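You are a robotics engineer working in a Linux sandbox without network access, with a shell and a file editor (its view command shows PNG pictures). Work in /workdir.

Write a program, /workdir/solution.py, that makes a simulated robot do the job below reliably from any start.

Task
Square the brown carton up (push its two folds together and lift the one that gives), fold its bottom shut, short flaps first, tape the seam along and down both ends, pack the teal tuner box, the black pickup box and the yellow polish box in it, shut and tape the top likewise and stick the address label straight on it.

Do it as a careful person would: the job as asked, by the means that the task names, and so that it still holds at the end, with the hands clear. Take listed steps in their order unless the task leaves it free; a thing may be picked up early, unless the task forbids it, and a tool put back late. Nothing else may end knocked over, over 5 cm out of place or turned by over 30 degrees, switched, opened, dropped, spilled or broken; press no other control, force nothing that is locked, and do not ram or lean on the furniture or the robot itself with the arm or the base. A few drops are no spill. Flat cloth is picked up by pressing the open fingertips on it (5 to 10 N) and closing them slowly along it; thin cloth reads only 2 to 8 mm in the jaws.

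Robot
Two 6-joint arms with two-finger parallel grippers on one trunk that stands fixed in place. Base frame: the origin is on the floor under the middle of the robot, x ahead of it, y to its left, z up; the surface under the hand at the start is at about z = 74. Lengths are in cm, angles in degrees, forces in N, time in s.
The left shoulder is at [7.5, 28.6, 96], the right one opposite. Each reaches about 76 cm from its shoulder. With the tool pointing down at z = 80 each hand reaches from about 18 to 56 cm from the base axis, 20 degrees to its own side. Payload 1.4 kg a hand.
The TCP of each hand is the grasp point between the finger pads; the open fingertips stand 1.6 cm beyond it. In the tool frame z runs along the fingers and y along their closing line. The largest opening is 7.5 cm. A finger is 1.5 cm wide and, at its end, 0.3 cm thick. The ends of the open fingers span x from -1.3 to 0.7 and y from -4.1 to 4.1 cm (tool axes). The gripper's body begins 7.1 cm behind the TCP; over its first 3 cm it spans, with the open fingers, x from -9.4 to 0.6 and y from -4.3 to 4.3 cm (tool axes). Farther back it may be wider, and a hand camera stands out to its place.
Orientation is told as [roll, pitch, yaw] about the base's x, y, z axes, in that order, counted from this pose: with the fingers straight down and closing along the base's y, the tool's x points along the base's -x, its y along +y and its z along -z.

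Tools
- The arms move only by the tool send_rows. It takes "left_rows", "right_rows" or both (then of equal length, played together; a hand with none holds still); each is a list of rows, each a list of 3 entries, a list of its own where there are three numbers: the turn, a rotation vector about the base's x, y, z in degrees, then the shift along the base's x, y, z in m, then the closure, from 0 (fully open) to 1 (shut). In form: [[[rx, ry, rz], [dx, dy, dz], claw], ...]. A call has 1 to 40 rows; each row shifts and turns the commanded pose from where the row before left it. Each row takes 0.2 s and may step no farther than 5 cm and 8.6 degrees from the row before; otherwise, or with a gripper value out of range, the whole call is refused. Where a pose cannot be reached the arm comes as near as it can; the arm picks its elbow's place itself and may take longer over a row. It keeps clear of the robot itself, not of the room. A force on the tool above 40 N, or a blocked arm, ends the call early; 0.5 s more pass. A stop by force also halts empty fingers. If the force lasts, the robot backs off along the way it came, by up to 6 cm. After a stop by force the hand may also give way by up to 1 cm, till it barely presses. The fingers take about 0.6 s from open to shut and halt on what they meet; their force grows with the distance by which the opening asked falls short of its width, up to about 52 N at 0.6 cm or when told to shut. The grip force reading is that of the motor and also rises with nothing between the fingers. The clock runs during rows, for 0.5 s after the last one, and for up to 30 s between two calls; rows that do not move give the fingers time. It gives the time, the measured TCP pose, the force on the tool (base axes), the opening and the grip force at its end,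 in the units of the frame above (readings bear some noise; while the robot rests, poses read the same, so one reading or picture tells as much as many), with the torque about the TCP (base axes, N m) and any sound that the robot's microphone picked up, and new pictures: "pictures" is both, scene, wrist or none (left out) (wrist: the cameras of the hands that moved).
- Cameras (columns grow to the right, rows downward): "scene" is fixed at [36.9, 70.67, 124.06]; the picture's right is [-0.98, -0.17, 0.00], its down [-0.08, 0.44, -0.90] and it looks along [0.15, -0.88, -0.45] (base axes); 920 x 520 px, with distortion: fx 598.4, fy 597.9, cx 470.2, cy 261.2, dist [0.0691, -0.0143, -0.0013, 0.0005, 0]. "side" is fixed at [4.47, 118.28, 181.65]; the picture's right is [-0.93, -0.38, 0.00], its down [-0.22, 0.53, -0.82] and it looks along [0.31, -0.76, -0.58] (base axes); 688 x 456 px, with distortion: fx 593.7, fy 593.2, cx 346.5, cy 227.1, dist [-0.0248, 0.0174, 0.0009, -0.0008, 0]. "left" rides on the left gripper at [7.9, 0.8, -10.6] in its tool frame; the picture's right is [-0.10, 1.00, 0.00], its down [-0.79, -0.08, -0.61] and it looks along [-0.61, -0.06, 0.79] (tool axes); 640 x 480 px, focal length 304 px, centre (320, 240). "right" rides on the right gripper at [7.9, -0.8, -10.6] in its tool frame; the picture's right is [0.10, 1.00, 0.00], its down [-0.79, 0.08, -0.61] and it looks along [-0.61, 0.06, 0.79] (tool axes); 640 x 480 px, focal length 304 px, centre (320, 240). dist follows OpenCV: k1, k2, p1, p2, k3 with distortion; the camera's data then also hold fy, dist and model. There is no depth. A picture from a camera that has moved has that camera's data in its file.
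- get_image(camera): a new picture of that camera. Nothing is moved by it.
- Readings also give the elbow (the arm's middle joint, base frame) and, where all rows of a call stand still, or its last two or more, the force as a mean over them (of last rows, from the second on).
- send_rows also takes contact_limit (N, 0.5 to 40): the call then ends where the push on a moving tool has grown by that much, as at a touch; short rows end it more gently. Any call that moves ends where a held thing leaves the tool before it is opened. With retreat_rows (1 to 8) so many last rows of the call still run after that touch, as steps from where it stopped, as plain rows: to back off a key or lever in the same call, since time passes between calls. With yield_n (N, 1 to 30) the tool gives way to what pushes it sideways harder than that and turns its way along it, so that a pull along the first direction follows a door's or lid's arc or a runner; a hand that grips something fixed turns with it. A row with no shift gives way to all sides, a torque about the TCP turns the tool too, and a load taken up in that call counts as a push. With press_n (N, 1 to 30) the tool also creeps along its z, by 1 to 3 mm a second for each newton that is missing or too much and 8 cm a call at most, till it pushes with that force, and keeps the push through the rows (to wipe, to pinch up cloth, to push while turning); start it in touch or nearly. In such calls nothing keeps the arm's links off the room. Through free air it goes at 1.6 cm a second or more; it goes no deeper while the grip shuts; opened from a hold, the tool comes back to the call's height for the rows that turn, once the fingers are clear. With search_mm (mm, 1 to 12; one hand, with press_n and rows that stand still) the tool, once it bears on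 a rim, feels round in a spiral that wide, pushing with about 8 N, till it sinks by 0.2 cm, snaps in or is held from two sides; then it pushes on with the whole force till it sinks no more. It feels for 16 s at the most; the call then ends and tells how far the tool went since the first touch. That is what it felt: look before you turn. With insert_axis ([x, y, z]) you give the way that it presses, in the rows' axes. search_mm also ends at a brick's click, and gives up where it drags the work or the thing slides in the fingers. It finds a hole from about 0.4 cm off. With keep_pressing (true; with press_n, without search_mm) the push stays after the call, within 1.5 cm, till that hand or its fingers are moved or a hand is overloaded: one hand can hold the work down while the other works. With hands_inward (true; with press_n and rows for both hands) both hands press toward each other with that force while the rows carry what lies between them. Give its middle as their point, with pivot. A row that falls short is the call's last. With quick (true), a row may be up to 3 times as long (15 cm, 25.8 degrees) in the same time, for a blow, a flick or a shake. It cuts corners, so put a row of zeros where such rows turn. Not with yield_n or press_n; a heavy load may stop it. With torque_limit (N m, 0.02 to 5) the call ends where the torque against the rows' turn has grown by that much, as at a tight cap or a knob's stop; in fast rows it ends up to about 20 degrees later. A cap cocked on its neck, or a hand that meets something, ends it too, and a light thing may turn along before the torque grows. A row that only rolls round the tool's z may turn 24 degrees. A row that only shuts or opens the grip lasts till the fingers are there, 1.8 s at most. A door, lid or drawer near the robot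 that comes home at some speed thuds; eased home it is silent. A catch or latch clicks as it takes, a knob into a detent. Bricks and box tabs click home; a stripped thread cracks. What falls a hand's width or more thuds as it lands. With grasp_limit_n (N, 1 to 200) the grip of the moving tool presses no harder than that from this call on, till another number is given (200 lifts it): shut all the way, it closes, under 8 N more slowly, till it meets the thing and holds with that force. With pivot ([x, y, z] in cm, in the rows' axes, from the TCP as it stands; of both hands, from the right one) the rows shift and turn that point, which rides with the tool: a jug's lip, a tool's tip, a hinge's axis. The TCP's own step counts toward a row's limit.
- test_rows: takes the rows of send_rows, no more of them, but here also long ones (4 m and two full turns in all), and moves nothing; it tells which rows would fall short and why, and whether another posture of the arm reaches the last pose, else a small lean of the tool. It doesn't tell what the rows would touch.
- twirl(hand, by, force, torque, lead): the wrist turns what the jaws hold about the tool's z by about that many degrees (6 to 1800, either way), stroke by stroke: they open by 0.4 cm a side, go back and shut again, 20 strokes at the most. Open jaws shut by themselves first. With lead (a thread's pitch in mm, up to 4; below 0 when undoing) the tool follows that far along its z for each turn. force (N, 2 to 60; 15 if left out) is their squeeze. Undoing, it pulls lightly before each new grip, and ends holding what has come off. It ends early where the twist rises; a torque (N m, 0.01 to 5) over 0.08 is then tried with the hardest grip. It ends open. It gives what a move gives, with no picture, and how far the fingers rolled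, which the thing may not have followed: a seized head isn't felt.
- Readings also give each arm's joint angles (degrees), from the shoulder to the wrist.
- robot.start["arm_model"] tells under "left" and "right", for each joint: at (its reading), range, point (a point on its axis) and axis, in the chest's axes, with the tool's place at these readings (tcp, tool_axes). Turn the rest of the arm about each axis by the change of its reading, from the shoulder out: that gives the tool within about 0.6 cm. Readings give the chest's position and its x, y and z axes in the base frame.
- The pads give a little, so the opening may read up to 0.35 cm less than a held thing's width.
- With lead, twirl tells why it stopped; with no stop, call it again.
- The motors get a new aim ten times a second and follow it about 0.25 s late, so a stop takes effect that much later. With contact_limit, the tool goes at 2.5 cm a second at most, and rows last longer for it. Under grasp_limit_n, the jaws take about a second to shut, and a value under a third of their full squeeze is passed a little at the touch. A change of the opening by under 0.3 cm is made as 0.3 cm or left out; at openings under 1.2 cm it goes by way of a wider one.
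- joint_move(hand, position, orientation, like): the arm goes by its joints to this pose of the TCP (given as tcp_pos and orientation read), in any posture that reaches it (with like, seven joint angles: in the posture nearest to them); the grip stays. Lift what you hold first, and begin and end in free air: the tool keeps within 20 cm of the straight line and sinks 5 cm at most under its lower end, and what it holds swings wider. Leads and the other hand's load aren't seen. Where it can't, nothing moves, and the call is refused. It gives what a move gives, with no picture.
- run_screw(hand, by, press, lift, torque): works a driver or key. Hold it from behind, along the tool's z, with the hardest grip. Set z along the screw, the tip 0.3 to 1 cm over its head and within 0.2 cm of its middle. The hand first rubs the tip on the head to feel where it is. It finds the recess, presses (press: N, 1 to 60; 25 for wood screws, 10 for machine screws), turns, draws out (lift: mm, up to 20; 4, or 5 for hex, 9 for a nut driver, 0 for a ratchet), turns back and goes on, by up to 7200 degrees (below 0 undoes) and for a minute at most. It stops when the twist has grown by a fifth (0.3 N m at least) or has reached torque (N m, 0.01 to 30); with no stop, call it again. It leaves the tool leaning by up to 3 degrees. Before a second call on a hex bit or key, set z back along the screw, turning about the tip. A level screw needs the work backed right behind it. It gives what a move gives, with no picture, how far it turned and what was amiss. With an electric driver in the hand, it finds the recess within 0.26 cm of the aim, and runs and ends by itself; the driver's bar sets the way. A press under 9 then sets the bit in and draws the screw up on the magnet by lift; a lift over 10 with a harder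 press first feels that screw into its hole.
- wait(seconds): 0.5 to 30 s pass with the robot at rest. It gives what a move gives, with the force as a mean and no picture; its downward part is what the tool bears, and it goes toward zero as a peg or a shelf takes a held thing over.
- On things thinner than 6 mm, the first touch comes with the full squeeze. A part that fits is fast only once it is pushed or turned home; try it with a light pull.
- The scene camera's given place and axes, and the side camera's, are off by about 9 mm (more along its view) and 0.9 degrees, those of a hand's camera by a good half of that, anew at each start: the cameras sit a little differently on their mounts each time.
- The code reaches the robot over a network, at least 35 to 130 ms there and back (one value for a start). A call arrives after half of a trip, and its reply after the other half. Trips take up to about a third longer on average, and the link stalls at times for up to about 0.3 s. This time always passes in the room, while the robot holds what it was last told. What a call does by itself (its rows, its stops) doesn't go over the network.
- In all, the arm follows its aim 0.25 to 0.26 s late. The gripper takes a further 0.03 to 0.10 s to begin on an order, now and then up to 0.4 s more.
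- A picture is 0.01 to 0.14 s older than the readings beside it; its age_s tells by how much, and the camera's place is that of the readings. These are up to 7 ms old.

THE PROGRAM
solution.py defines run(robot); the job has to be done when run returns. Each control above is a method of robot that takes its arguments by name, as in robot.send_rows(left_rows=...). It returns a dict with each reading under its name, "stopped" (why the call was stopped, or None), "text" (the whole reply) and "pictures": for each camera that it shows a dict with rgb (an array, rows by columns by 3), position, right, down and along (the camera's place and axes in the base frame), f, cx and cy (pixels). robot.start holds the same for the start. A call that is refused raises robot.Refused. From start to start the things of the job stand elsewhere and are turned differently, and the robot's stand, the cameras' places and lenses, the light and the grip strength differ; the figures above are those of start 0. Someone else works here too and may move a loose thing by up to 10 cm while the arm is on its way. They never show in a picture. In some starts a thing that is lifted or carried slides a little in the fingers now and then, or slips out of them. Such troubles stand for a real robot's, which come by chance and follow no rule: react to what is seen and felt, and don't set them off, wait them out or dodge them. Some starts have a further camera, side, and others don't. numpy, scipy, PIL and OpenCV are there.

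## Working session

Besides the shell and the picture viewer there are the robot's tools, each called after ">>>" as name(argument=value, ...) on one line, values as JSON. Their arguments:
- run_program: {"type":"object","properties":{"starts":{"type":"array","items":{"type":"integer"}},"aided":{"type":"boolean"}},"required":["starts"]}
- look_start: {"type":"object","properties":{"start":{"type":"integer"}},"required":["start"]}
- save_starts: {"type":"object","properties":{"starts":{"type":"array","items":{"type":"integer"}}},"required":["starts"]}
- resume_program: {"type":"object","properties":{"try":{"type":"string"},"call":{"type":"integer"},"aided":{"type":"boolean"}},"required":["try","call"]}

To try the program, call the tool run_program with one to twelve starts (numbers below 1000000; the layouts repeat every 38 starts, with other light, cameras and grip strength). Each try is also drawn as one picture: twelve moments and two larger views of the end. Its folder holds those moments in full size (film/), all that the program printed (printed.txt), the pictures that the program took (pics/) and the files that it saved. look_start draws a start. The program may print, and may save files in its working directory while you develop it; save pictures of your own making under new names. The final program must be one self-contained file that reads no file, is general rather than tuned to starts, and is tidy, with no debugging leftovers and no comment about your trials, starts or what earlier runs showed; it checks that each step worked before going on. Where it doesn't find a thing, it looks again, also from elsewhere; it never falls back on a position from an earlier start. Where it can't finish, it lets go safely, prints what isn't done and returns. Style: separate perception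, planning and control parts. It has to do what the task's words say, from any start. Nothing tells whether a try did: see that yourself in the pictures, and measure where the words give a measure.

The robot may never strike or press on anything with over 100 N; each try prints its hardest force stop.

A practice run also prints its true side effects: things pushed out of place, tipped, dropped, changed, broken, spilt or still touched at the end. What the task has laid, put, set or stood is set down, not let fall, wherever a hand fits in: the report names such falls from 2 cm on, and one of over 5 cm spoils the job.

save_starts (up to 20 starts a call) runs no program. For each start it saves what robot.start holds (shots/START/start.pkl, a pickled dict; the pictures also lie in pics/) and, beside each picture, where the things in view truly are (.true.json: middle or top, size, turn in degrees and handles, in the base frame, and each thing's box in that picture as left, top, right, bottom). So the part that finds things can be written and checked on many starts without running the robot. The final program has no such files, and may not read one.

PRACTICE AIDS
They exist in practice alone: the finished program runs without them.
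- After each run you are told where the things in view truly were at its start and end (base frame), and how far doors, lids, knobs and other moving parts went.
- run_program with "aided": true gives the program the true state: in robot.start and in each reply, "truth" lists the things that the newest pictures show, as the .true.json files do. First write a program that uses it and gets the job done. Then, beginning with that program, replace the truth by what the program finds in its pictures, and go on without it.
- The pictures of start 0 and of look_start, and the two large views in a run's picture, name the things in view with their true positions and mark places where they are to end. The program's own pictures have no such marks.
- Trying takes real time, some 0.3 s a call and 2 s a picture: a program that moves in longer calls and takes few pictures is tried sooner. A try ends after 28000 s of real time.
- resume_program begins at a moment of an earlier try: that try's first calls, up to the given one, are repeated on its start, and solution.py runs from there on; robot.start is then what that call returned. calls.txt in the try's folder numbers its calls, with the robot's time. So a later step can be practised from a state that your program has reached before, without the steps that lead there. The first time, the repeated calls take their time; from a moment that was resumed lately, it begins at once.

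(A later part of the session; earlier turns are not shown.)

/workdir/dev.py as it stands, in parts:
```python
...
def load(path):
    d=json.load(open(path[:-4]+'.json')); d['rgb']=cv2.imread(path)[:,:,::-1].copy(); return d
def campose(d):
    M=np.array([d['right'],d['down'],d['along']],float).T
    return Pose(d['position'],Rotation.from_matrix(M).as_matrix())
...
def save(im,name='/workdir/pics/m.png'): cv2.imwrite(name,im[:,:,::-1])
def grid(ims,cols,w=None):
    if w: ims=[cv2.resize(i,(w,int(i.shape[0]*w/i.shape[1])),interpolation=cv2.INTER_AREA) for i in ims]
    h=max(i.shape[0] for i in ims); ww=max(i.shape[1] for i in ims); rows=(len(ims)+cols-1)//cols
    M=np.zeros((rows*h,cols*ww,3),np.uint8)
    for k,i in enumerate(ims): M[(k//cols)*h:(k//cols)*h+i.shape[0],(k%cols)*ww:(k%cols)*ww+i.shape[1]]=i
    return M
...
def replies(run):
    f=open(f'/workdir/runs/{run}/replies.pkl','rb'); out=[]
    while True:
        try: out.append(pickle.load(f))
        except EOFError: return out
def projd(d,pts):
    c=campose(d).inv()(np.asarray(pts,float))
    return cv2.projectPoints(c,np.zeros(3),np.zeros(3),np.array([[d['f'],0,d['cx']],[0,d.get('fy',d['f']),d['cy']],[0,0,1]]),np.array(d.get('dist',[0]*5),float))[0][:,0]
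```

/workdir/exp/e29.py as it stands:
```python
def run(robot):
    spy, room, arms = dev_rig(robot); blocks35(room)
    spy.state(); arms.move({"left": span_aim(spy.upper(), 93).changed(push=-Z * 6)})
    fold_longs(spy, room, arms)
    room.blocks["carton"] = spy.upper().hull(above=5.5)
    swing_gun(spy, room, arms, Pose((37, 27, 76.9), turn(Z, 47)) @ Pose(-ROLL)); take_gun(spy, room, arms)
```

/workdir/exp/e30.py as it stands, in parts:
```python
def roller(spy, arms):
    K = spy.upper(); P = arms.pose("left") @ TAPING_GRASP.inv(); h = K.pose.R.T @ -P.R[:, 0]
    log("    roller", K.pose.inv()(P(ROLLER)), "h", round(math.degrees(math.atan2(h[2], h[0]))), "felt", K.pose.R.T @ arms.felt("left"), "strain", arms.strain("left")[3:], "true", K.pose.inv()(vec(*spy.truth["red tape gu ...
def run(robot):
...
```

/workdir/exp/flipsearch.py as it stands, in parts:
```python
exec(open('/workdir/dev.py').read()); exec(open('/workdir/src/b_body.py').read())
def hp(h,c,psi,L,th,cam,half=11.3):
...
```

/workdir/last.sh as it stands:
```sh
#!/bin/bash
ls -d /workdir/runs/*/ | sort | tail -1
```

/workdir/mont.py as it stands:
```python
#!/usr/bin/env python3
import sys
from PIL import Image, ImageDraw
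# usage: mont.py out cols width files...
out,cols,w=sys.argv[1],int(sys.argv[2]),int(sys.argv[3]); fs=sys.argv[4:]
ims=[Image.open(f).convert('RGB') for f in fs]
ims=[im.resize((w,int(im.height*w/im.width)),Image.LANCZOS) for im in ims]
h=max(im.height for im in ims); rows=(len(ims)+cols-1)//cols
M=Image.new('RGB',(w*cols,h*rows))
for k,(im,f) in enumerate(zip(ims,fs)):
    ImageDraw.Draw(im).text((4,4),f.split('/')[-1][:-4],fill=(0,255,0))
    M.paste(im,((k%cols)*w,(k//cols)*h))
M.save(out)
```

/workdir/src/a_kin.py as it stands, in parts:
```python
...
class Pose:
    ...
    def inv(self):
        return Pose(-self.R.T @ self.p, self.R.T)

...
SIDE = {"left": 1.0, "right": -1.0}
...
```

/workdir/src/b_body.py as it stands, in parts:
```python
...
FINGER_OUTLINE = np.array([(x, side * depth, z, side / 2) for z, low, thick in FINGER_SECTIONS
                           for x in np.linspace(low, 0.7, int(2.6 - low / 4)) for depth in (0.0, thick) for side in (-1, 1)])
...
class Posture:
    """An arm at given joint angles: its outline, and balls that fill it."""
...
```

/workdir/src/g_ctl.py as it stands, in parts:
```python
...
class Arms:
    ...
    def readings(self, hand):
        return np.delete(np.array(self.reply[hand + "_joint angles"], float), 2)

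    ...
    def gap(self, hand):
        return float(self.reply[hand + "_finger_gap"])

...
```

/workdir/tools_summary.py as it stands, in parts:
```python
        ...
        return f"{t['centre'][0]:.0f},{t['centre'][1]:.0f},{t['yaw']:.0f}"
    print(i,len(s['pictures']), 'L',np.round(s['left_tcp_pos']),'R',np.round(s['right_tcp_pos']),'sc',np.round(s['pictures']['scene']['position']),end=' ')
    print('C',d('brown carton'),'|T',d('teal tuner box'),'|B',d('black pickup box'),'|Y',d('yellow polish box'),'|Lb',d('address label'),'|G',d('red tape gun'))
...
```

View /tmp/m.png

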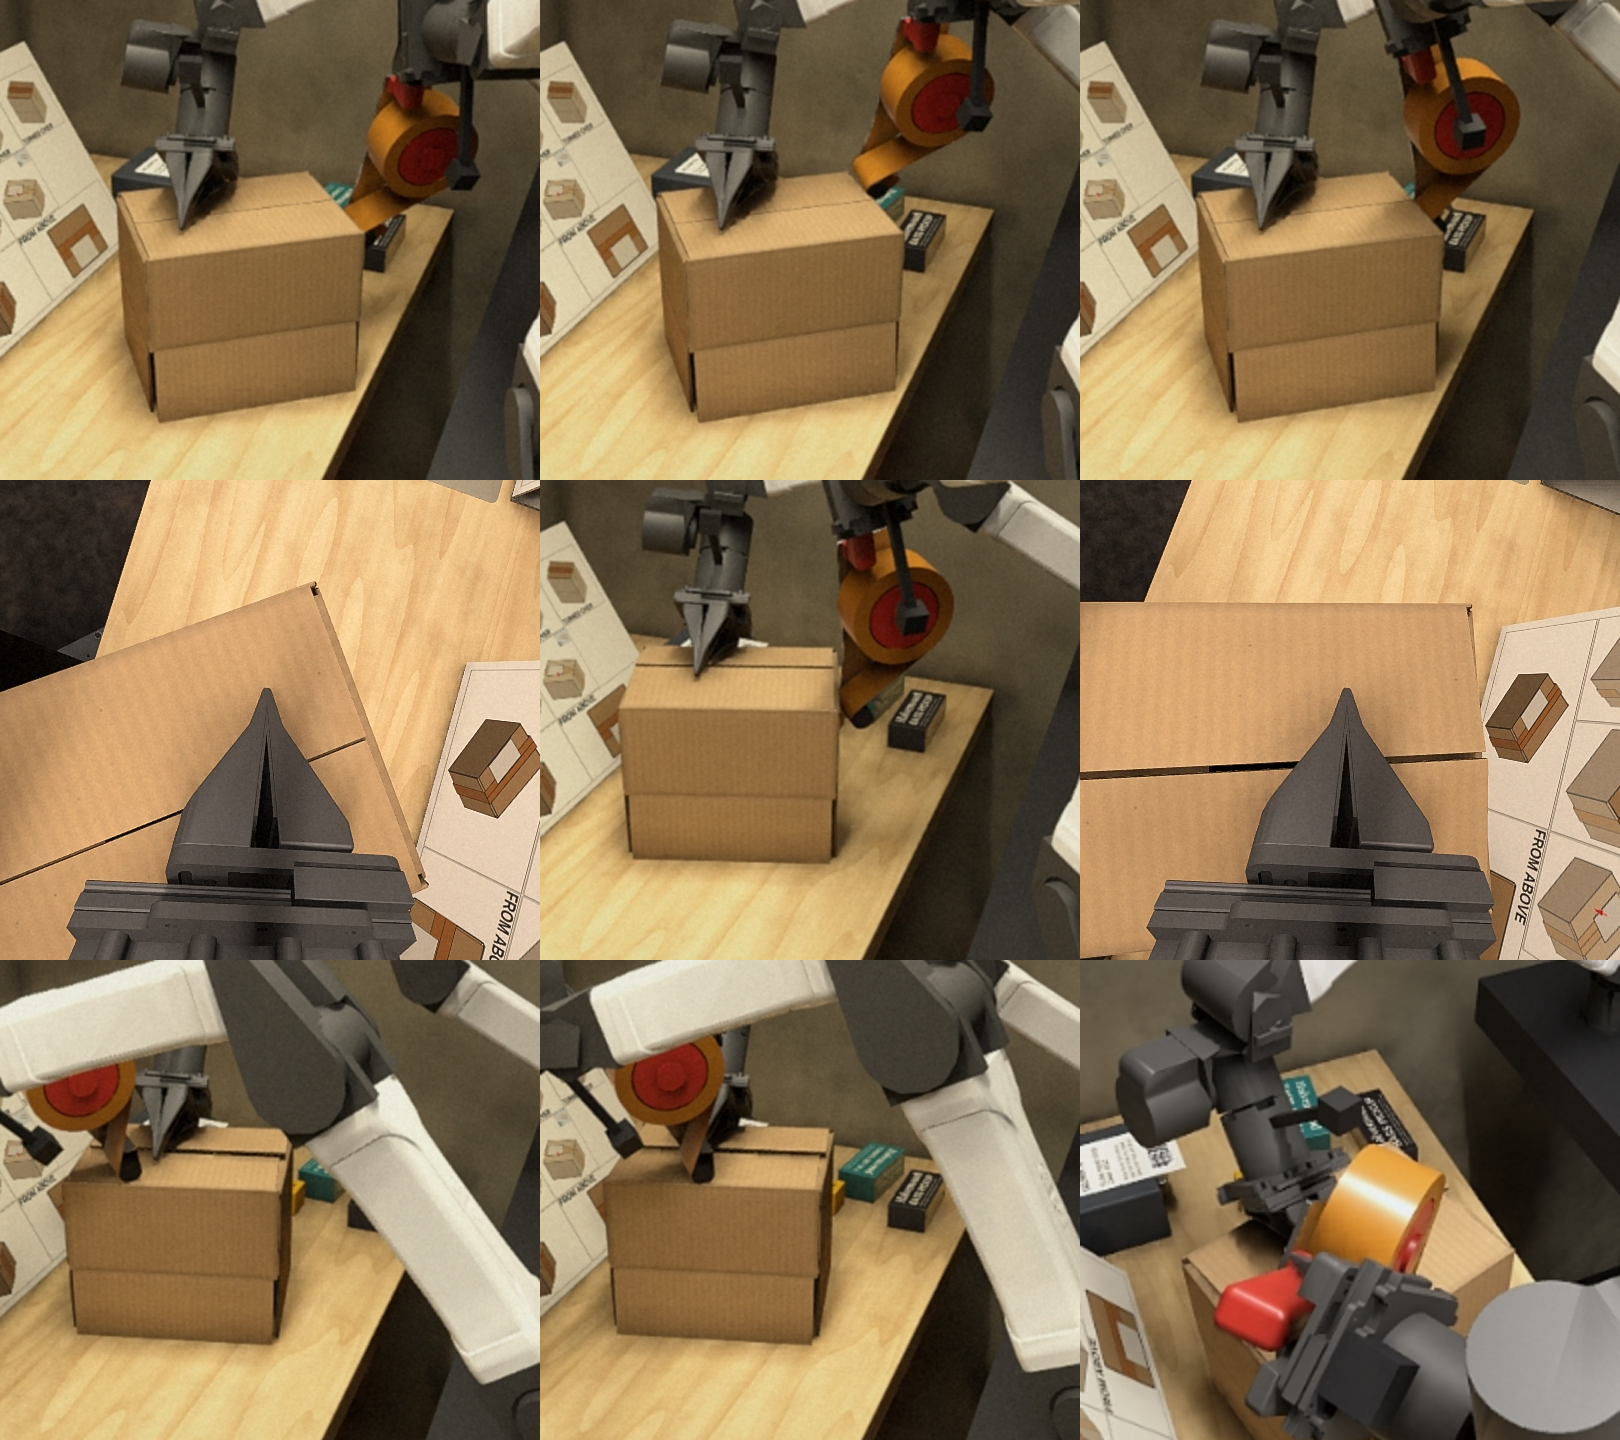

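```bash
cd /workdir; d=$(./last.sh); grep -v "^[0-9]" $d/log.txt | sed -n 3,12p | cut -c1-200; cat > /tmp/p7.py <<'EOF'
exec(open('/workdir/dev.py').read())
for n,r,t in replies('055_start35')[:9]:
    print(n,r['t'],t['red tape gun'], r['left_tcp_pos'], r['left_orientation'])
EOF
python3 /tmp/p7.py | cut -c1-330; python3 mont.py /tmp/m.png 2 800 $d/pics/192_scene.png $d/pics/199_scene.png $d/pics/200_right.png $d/pics/187_left.png
```

```text
#4 t215 r tip [45.26  5.1  91.56] [ -2.  37. -80.] F [-2. -0. 27.] gap 0.0 
   carton [37.3, 5.4, 87.1] -143.1 90 wall 89.8 B [89.9, 89.9, 90.2, 88.8] T [1.1, None, -3.7, None]
R tip in K [5.85 2.44 3.86] felt [  2.41   1.58 -15.5 ]
#6 t221 l tip [ 41.35  15.87 119.69] [ 84. -52. -95.] F [ 1. -1. -8.] gap 2.18 
#7 t226 l tip [ 28.21 -13.24 106.34] [ -7. -79. -46.] F [-0.  2. -5.] gap 2.18 
     ['the right forearm leant on something, up to 11 N']
    roller [-15.53   1.6   -0.97] h 89 felt [-0.02 -1.25 -0.18] strain [-1.04  0.35  0.56] true [-0.12 -1.46  0.01]
#8 t227 l tip [ 28.36 -13.14 106.11] [ -9. -79. -44.] F [-1.  2. -4.] gap 2.18 
#9 t228 l tip [ 28.33 -13.23 106.27] [ -9. -79. -44.] F [-1.  2. -6.] gap 2.18 
#10 t228 l tip [ 28.45 -13.29 106.56] [-11. -79. -42.] F [-2.  0. -4.] gap 2.18 
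4 214.8 {'name': 'red tape gun', 'centre': [34.1, 23.0, 83.2], 'size': [30.7, 12.5, 5.8], 'yaw': 46.9, 'tilt': 5, 'foot_top_z': [79.0, 87.3], 'handles': [[29.0, 15.0, 84.0]], 'moved': True} [31.26, 18.37, 83.26] [-1.3, 5.5, -132.8]
6 221.0 {'name': 'red tape gun', 'centre': [40.4, 18.4, 113.8], 'size': [30.7, 12.5, 5.8], 'yaw': 67.9, 'tilt': 95, 'foot_top_z': [97.7, 129.9], 'handles': [[38.5, 14.3, 122.2]], 'moved': True} [40.07, 17.37, 119.06] [82.4, -51.8, -91.8]
7 226.0 {'name': 'red tape gun', 'centre': [26.2, -13.8, 100.4], 'size': [30.7, 12.5, 5.8], 'yaw': -57.1, 'tilt': 104, 'foot_top_z': [84.7, 116.0], 'handles': [[26.4, -10.8, 109.4]], 'moved': True} [28.26, -11.09, 106.31] [-8.7, -78.5, -43.4]
8 226.7 {'name': 'red tape gun', 'centre': [26.3, -13.7, 100.1], 'size': [30.7, 12.5, 5.8], 'yaw': -58.1, 'tilt': 104, 'foot_top_z': [84.4, 115.9], 'handles': [[26.6, -10.8, 109.2]], 'moved': True} [28.36, -11.01, 106.12] [-10.4, -78.2, -40.9]
9 227.5 {'name': 'red tape gun', 'centre': [26.3, -13.8, 100.3], 'size': [30.7, 12.5, 5.8], 'yaw': -58.1, 'tilt': 104, 'foot_top_z': [84.5, 116.0], 'handles': [[26.6, -10.8, 109.3]], 'moved': True} [28.38, -11.08, 106.27] [-10.8, -78.3, -40.7]
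10 228.2 {'name': 'red tape gun', 'centre': [26.4, -13.9, 100.5], 'size': [30.7, 12.5, 5.8], 'yaw': -59.1, 'tilt': 105, 'foot_top_z': [84.8, 116.3], 'handles': [[26.6, -10.9, 109.5]], 'moved': True} [28.43, -11.14, 106.49] [-12.2, -78.8, -39.3]
13 229.7 {'name': 'red tape gun', 'centre': [28.4, -12.5, 100.4], 'size': [30.7, 12.5, 5.8], 'yaw': -58.1, 'tilt': 105, 'foot_top_z': [84.7, 116.2], 'handles': [[28.5, -9.5, 109.4]], 'moved': True} [30.28, -9.7, 106.4] [-11.5, -78.9, -40.3]
14 230.5 {'name': 'red tape gun', 'centre': [28.8, -12.2, 100.7], 'size': [30.7, 12.5, 5.8], 'yaw': -57.1, 'tilt': 105, 'foot_top_z': [85.0, 116.3], 'handles': [[28.8, -9.2, 109.7]], 'moved': True} [30.78, -9.27, 106.57] [-7.8, -79.3, -44.2]
16 232.1 {'name': 'red tape gun', 'centre': [28.8, -12.2, 103.8], 'size': [30.7, 12.5, 5.8], 'yaw': -57.1, 'tilt': 105, 'foot_top_z': [88.2, 119.5], 'handles': [[28.9, -9.2, 112.9]], 'moved': True} [30.81, -9.23, 109.81] [-7.3, -79.0, -44.6]
```

View /tmp/m.png

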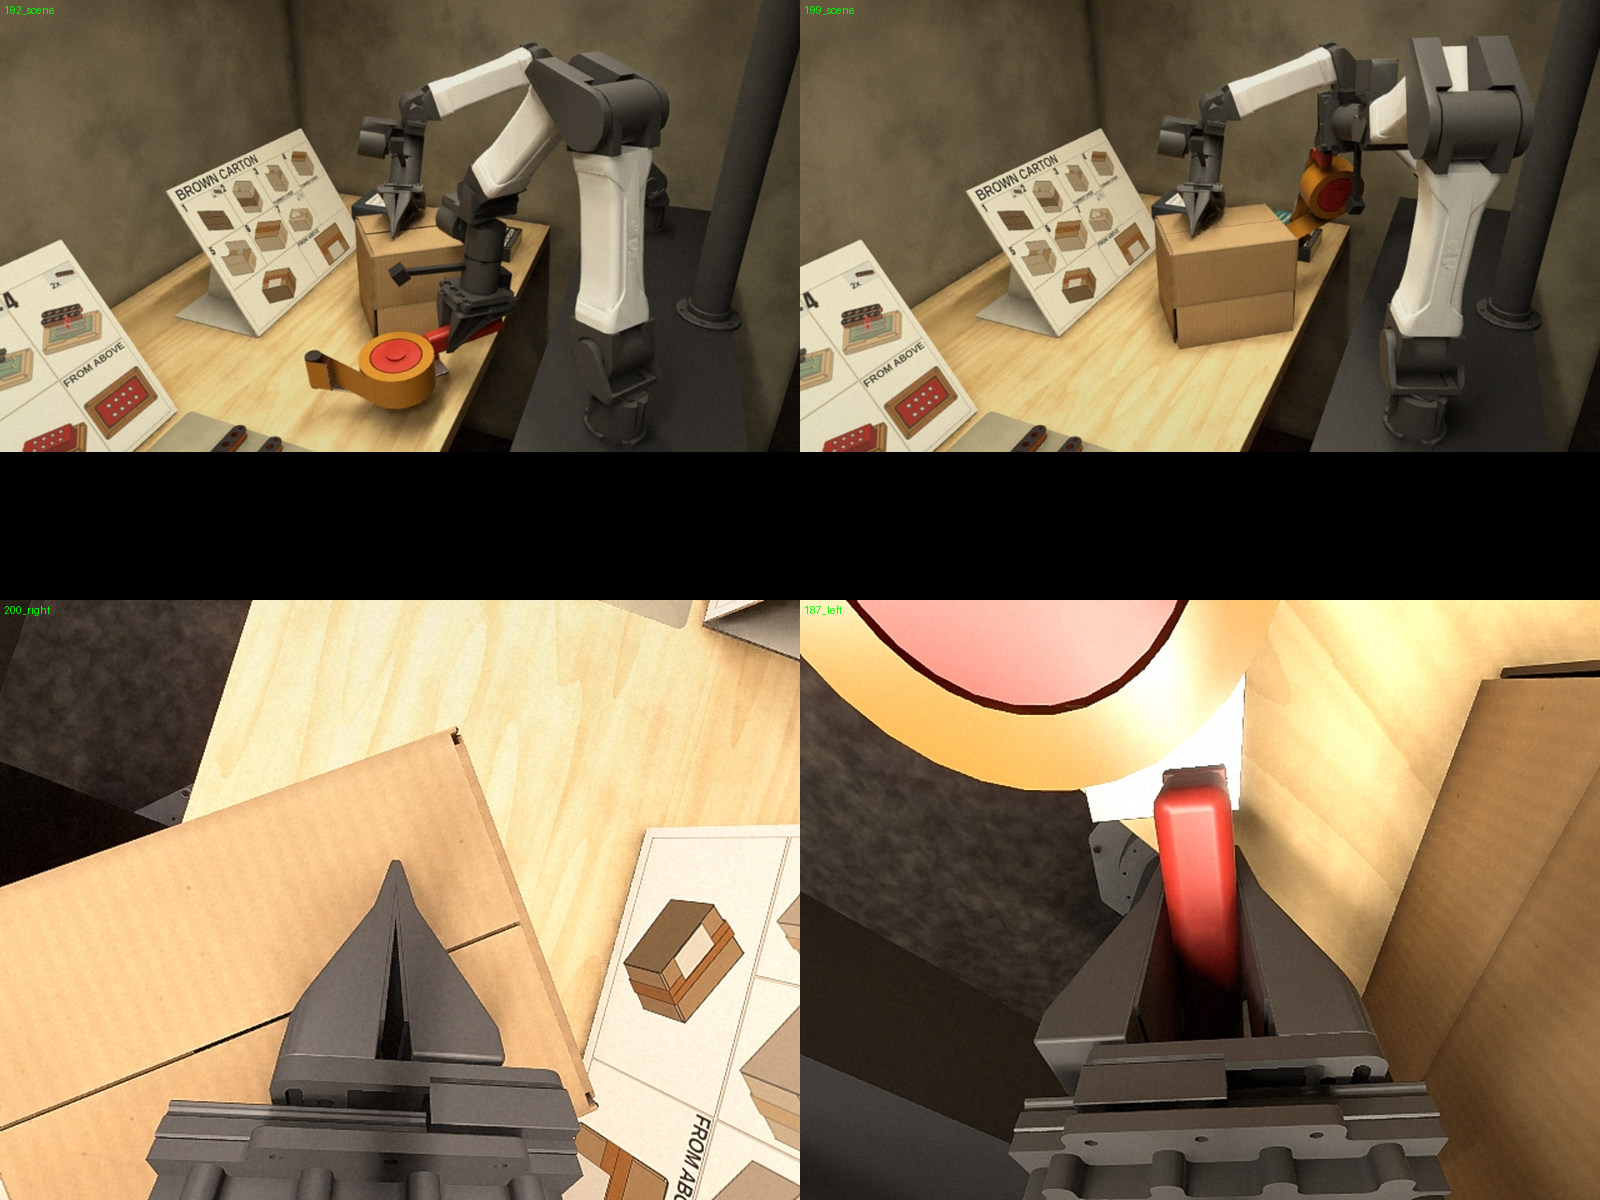

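```bash
cd /workdir; cat > /tmp/p8.py <<'EOF'
exec(open('/workdir/dev.py').read())
ims=[]
def ov(path,r):
    d=load(path); im=cv2.resize(d['rgb'],None,fx=2,fy=2,interpolation=cv2.INTER_CUBIC); P=campose(d)
    for h in SIDE:
        q=np.delete(np.array(r[h+'_joint angles']),2); p=Posture(h,q,r[h+'_finger_gap'])
        for b in p.bulk[len(FINGER_OUTLINE):]:
            uv=projd(d,b[None,:3])[0]*2; z=P.inv()(b[:3])[2]
            cv2.circle(im,tuple(uv.astype(int)),int(2*d['f']*b[3]/z),(0,255,0) if h=='left' else (255,0,0),1,cv2.LINE_AA)
    return im
R=dict((n,r) for n,r,t in replies('054_start35'))
ims.append(ov('/workdir/runs/054_start35/pics/162_scene.png',R[31])[0:760,600:1600])
ims.append(ov('/workdir/runs/054_start35/pics/184_scene.png',R[51])[0:760,600:1600])
save(grid(ims,2),'/tmp/m.png')
EOF
python3 /tmp/p8.py
```

```text
(no output)
```

View /tmp/m.png

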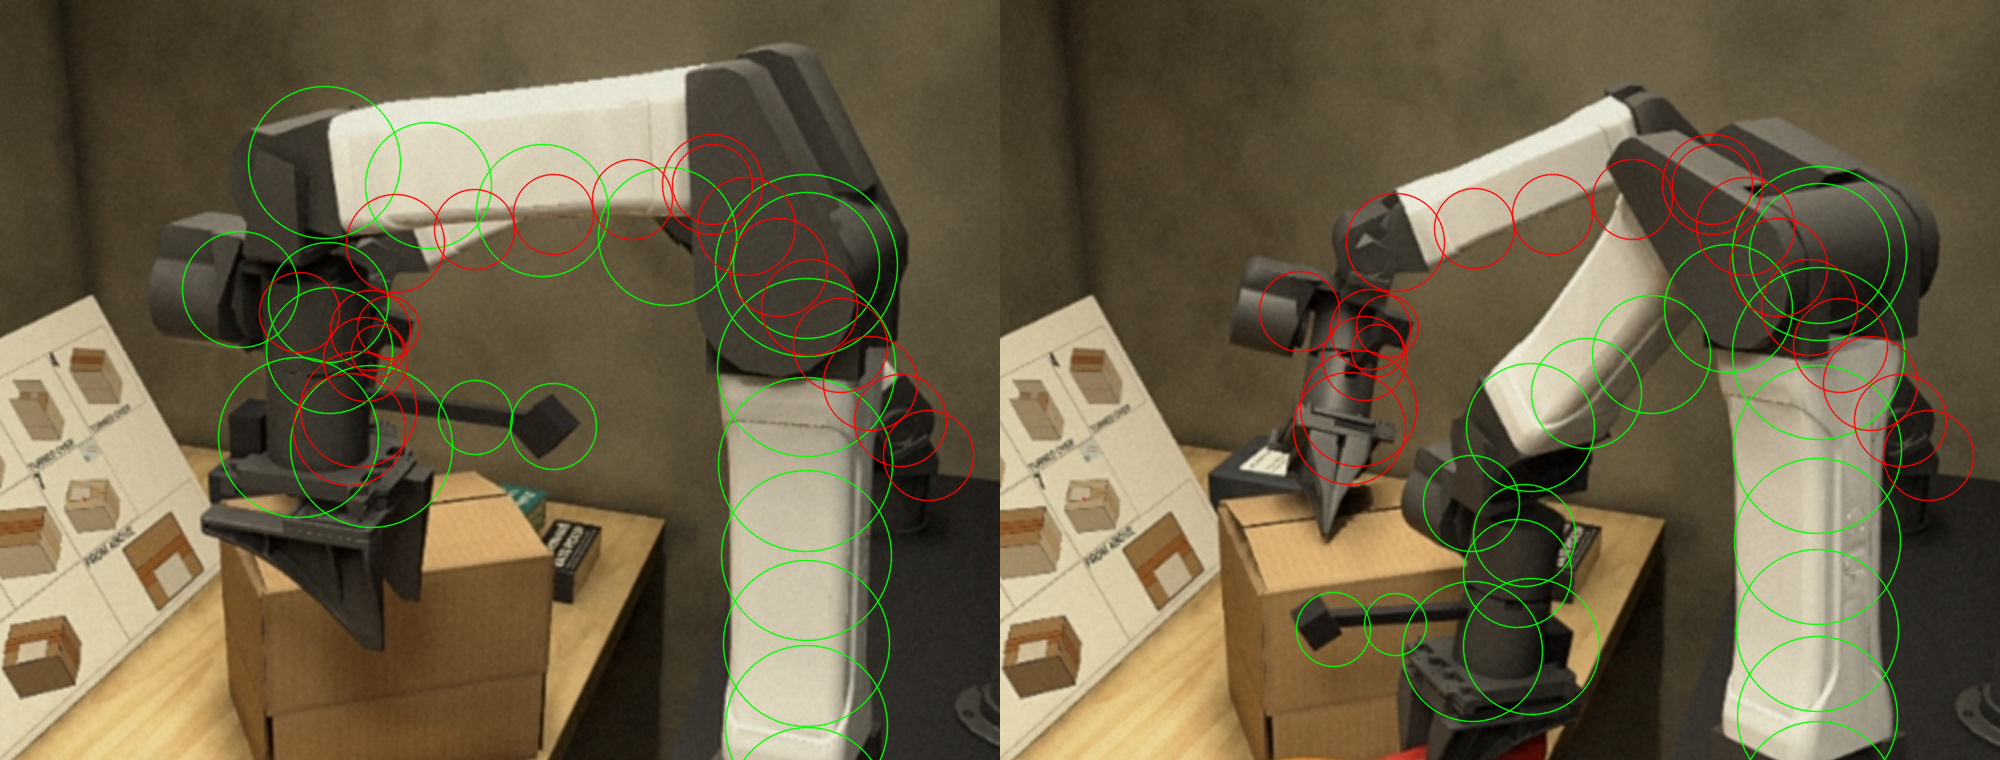

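```bash
cd /workdir && ls && wc -l src/*.py exp/lib5.py exp/e29.py exp/e30.py && cat b.sh && cat src/b_body.py
```

```text
__pycache__
b.sh
build.sh
dev.py
exp
last.sh
lg.sh
log.txt
mock.py
mont.py
pics
runs
shots
solution.py
src
start0
tools_summary.py
  158 src/a_kin.py
   65 src/b_body.py
  201 src/c_calib.py
   57 src/d_things.py
   63 src/f2_flaps.py
   52 src/f2_gun.py
  143 src/f_plan.py
  159 src/g_ctl.py
   89 src/x_dev.py
   74 exp/lib5.py
    6 exp/e29.py
   19 exp/e30.py
 1086 total
#!/bin/bash
cd /workdir; ./build.sh src/a_kin.py src/b_body.py src/c_calib.py src/d_things.py src/f_plan.py src/f2_*.py src/g_ctl.py src/x_dev.py "$@"


# ---------------------------------------------------------------- the robot's shape

FINGER_PROFILE = vec((-6.6, -5.0, -3.5, -2.1, -0.8, 0.4, 1.6), (-9.5, -7.6, -5.6, -4.3, -3.0, -2.1, -1.3),
                     (2.4, 2.2, 1.6, 1.1, 0.63, 0.45, 0.25))
FINGER_SECTIONS = [(z, *(np.interp(z, FINGER_PROFILE[0], row) for row in FINGER_PROFILE[1:])) for z in np.linspace(1.6, -6.6, 12)]
FINGER_OUTLINE = np.array([(x, side * depth, z, side / 2) for z, low, thick in FINGER_SECTIONS
                           for x in np.linspace(low, 0.7, int(2.6 - low / 4)) for depth in (0.0, thick) for side in (-1, 1)])
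HOUSING = np.array(
    [(x, y, z) for x in np.linspace(-9.4, 0.6, 9) for y in np.linspace(-4.3, 4.3, 8) for z in (-7.1, -8.6, -10.1)
     if abs(y) > 4 or abs(x + 4.4) > 4]
    + [(-4.4 + 3 * math.cos(a), 3 * math.sin(a), z) for a in np.arange(8) * math.pi / 4 for z in (-12.5, -15, -17.5, -20)]
    + [(x, y, z) for x, z in ((9.6, -11.0), (8.3, -9.5), (8.3, -12.6), (6.8, -11.0)) for y in (-1.8, -0.6, 0.6, 1.8)]
    + [(x, 0.0, -11.0) for x in (1.8, 3.0, 4.2, 5.4)])
HAND_BULK = np.array([(-6.5, 0, -8.6, 4.6), (-2.0, 0, -8.6, 4.6), (-4.4, 0, -14, 3.5), (8.3, 0, -11, 2.3), (4, 0, -11, 2)])
FULL_GAP = 7.5
FINGERTIP = vec(-0.3, 0.0, 1.6)
FINGER_TAPER = np.maximum(1.0, 6.0 / (1.601 - FINGER_OUTLINE[:, 2]))


class Block:
    """An oriented box: the pose of its middle and its size."""

    def __init__(self, pose, size):
        self.pose = pose
        self.size = np.array(size, float)

    def corners(self):
        return self.pose(np.array(list(itertools.product((-0.5, 0.5), repeat=3))) * self.size)

    def distances(self, points):
        """Signed distances of points."""
        d = np.abs((points - self.pose.p) @ self.pose.R) - self.size / 2
        return np.sqrt((np.maximum(d, 0) ** 2).sum(axis=-1)) + np.minimum(d.max(axis=-1), 0)


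class Posture:
    """An arm at given joint angles: its outline, and balls that fill it."""

    def __init__(self, hand, q, gap, load=None):
        self.hand, self.q = hand, q
        shoulder, elbow, wrist, centre, self.tool = arm_points(hand, q)
        link = turn(Z, -SIDE[hand] * q[0]) @ turn(Y, q[1] + q[2] + q[3])
        links = np.array([(*centre, 3.3), (*(centre - link[:, 0] * 6.0), 3.3), (*wrist, 4.0)]
                         + [(*(wrist + (elbow - wrist) * t), 3.2) for t in (0.25, 0.5, 0.75, 1.0)])
        fingers = FINGER_OUTLINE[:, :3] + np.outer(FINGER_OUTLINE[:, 3], Y * gap)
        points = self.tool(np.vstack([fingers, HOUSING]))
        load = np.zeros((0, 4)) if load is None else load
        hand_balls, load = (np.column_stack([self.tool(b[:, :3]), b[:, 3]]) for b in (HAND_BULK, load))
        self.upper_arm = np.array([(*(shoulder + (elbow - shoulder) * t), 4.0) for t in np.linspace(-0.2, 1, 8)])
        self.outline = np.vstack([np.column_stack([points, np.zeros(len(points))]), links, load])
        self.front = np.vstack([np.column_stack([points[:len(fingers)], np.full(len(fingers), 0.1)]), hand_balls, load])
        self.bulk = np.vstack([self.front, links, self.upper_arm])


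def ball_gap(some, others):
    return float((cdist(some[:, :3], others[:, :3]) - some[:, None, 3] - others[None, :, 3]).min())


def touch_pose(axes, point, direction, gap=0.0):
    """The tool pose at which the fingertips' foremost corner in a direction lies on a point, and that corner."""
    corners = np.array([(x, y * (gap / 2 + 0.25), 1.6) for x in (-1.3, 0.7) for y in (-1, 1)])
    corner = corners[np.argmax(corners @ axes.T @ direction)]
    return Pose(point - axes @ FINGERTIP - direction * (direction @ axes @ (corner - FINGERTIP)), axes), corner
```

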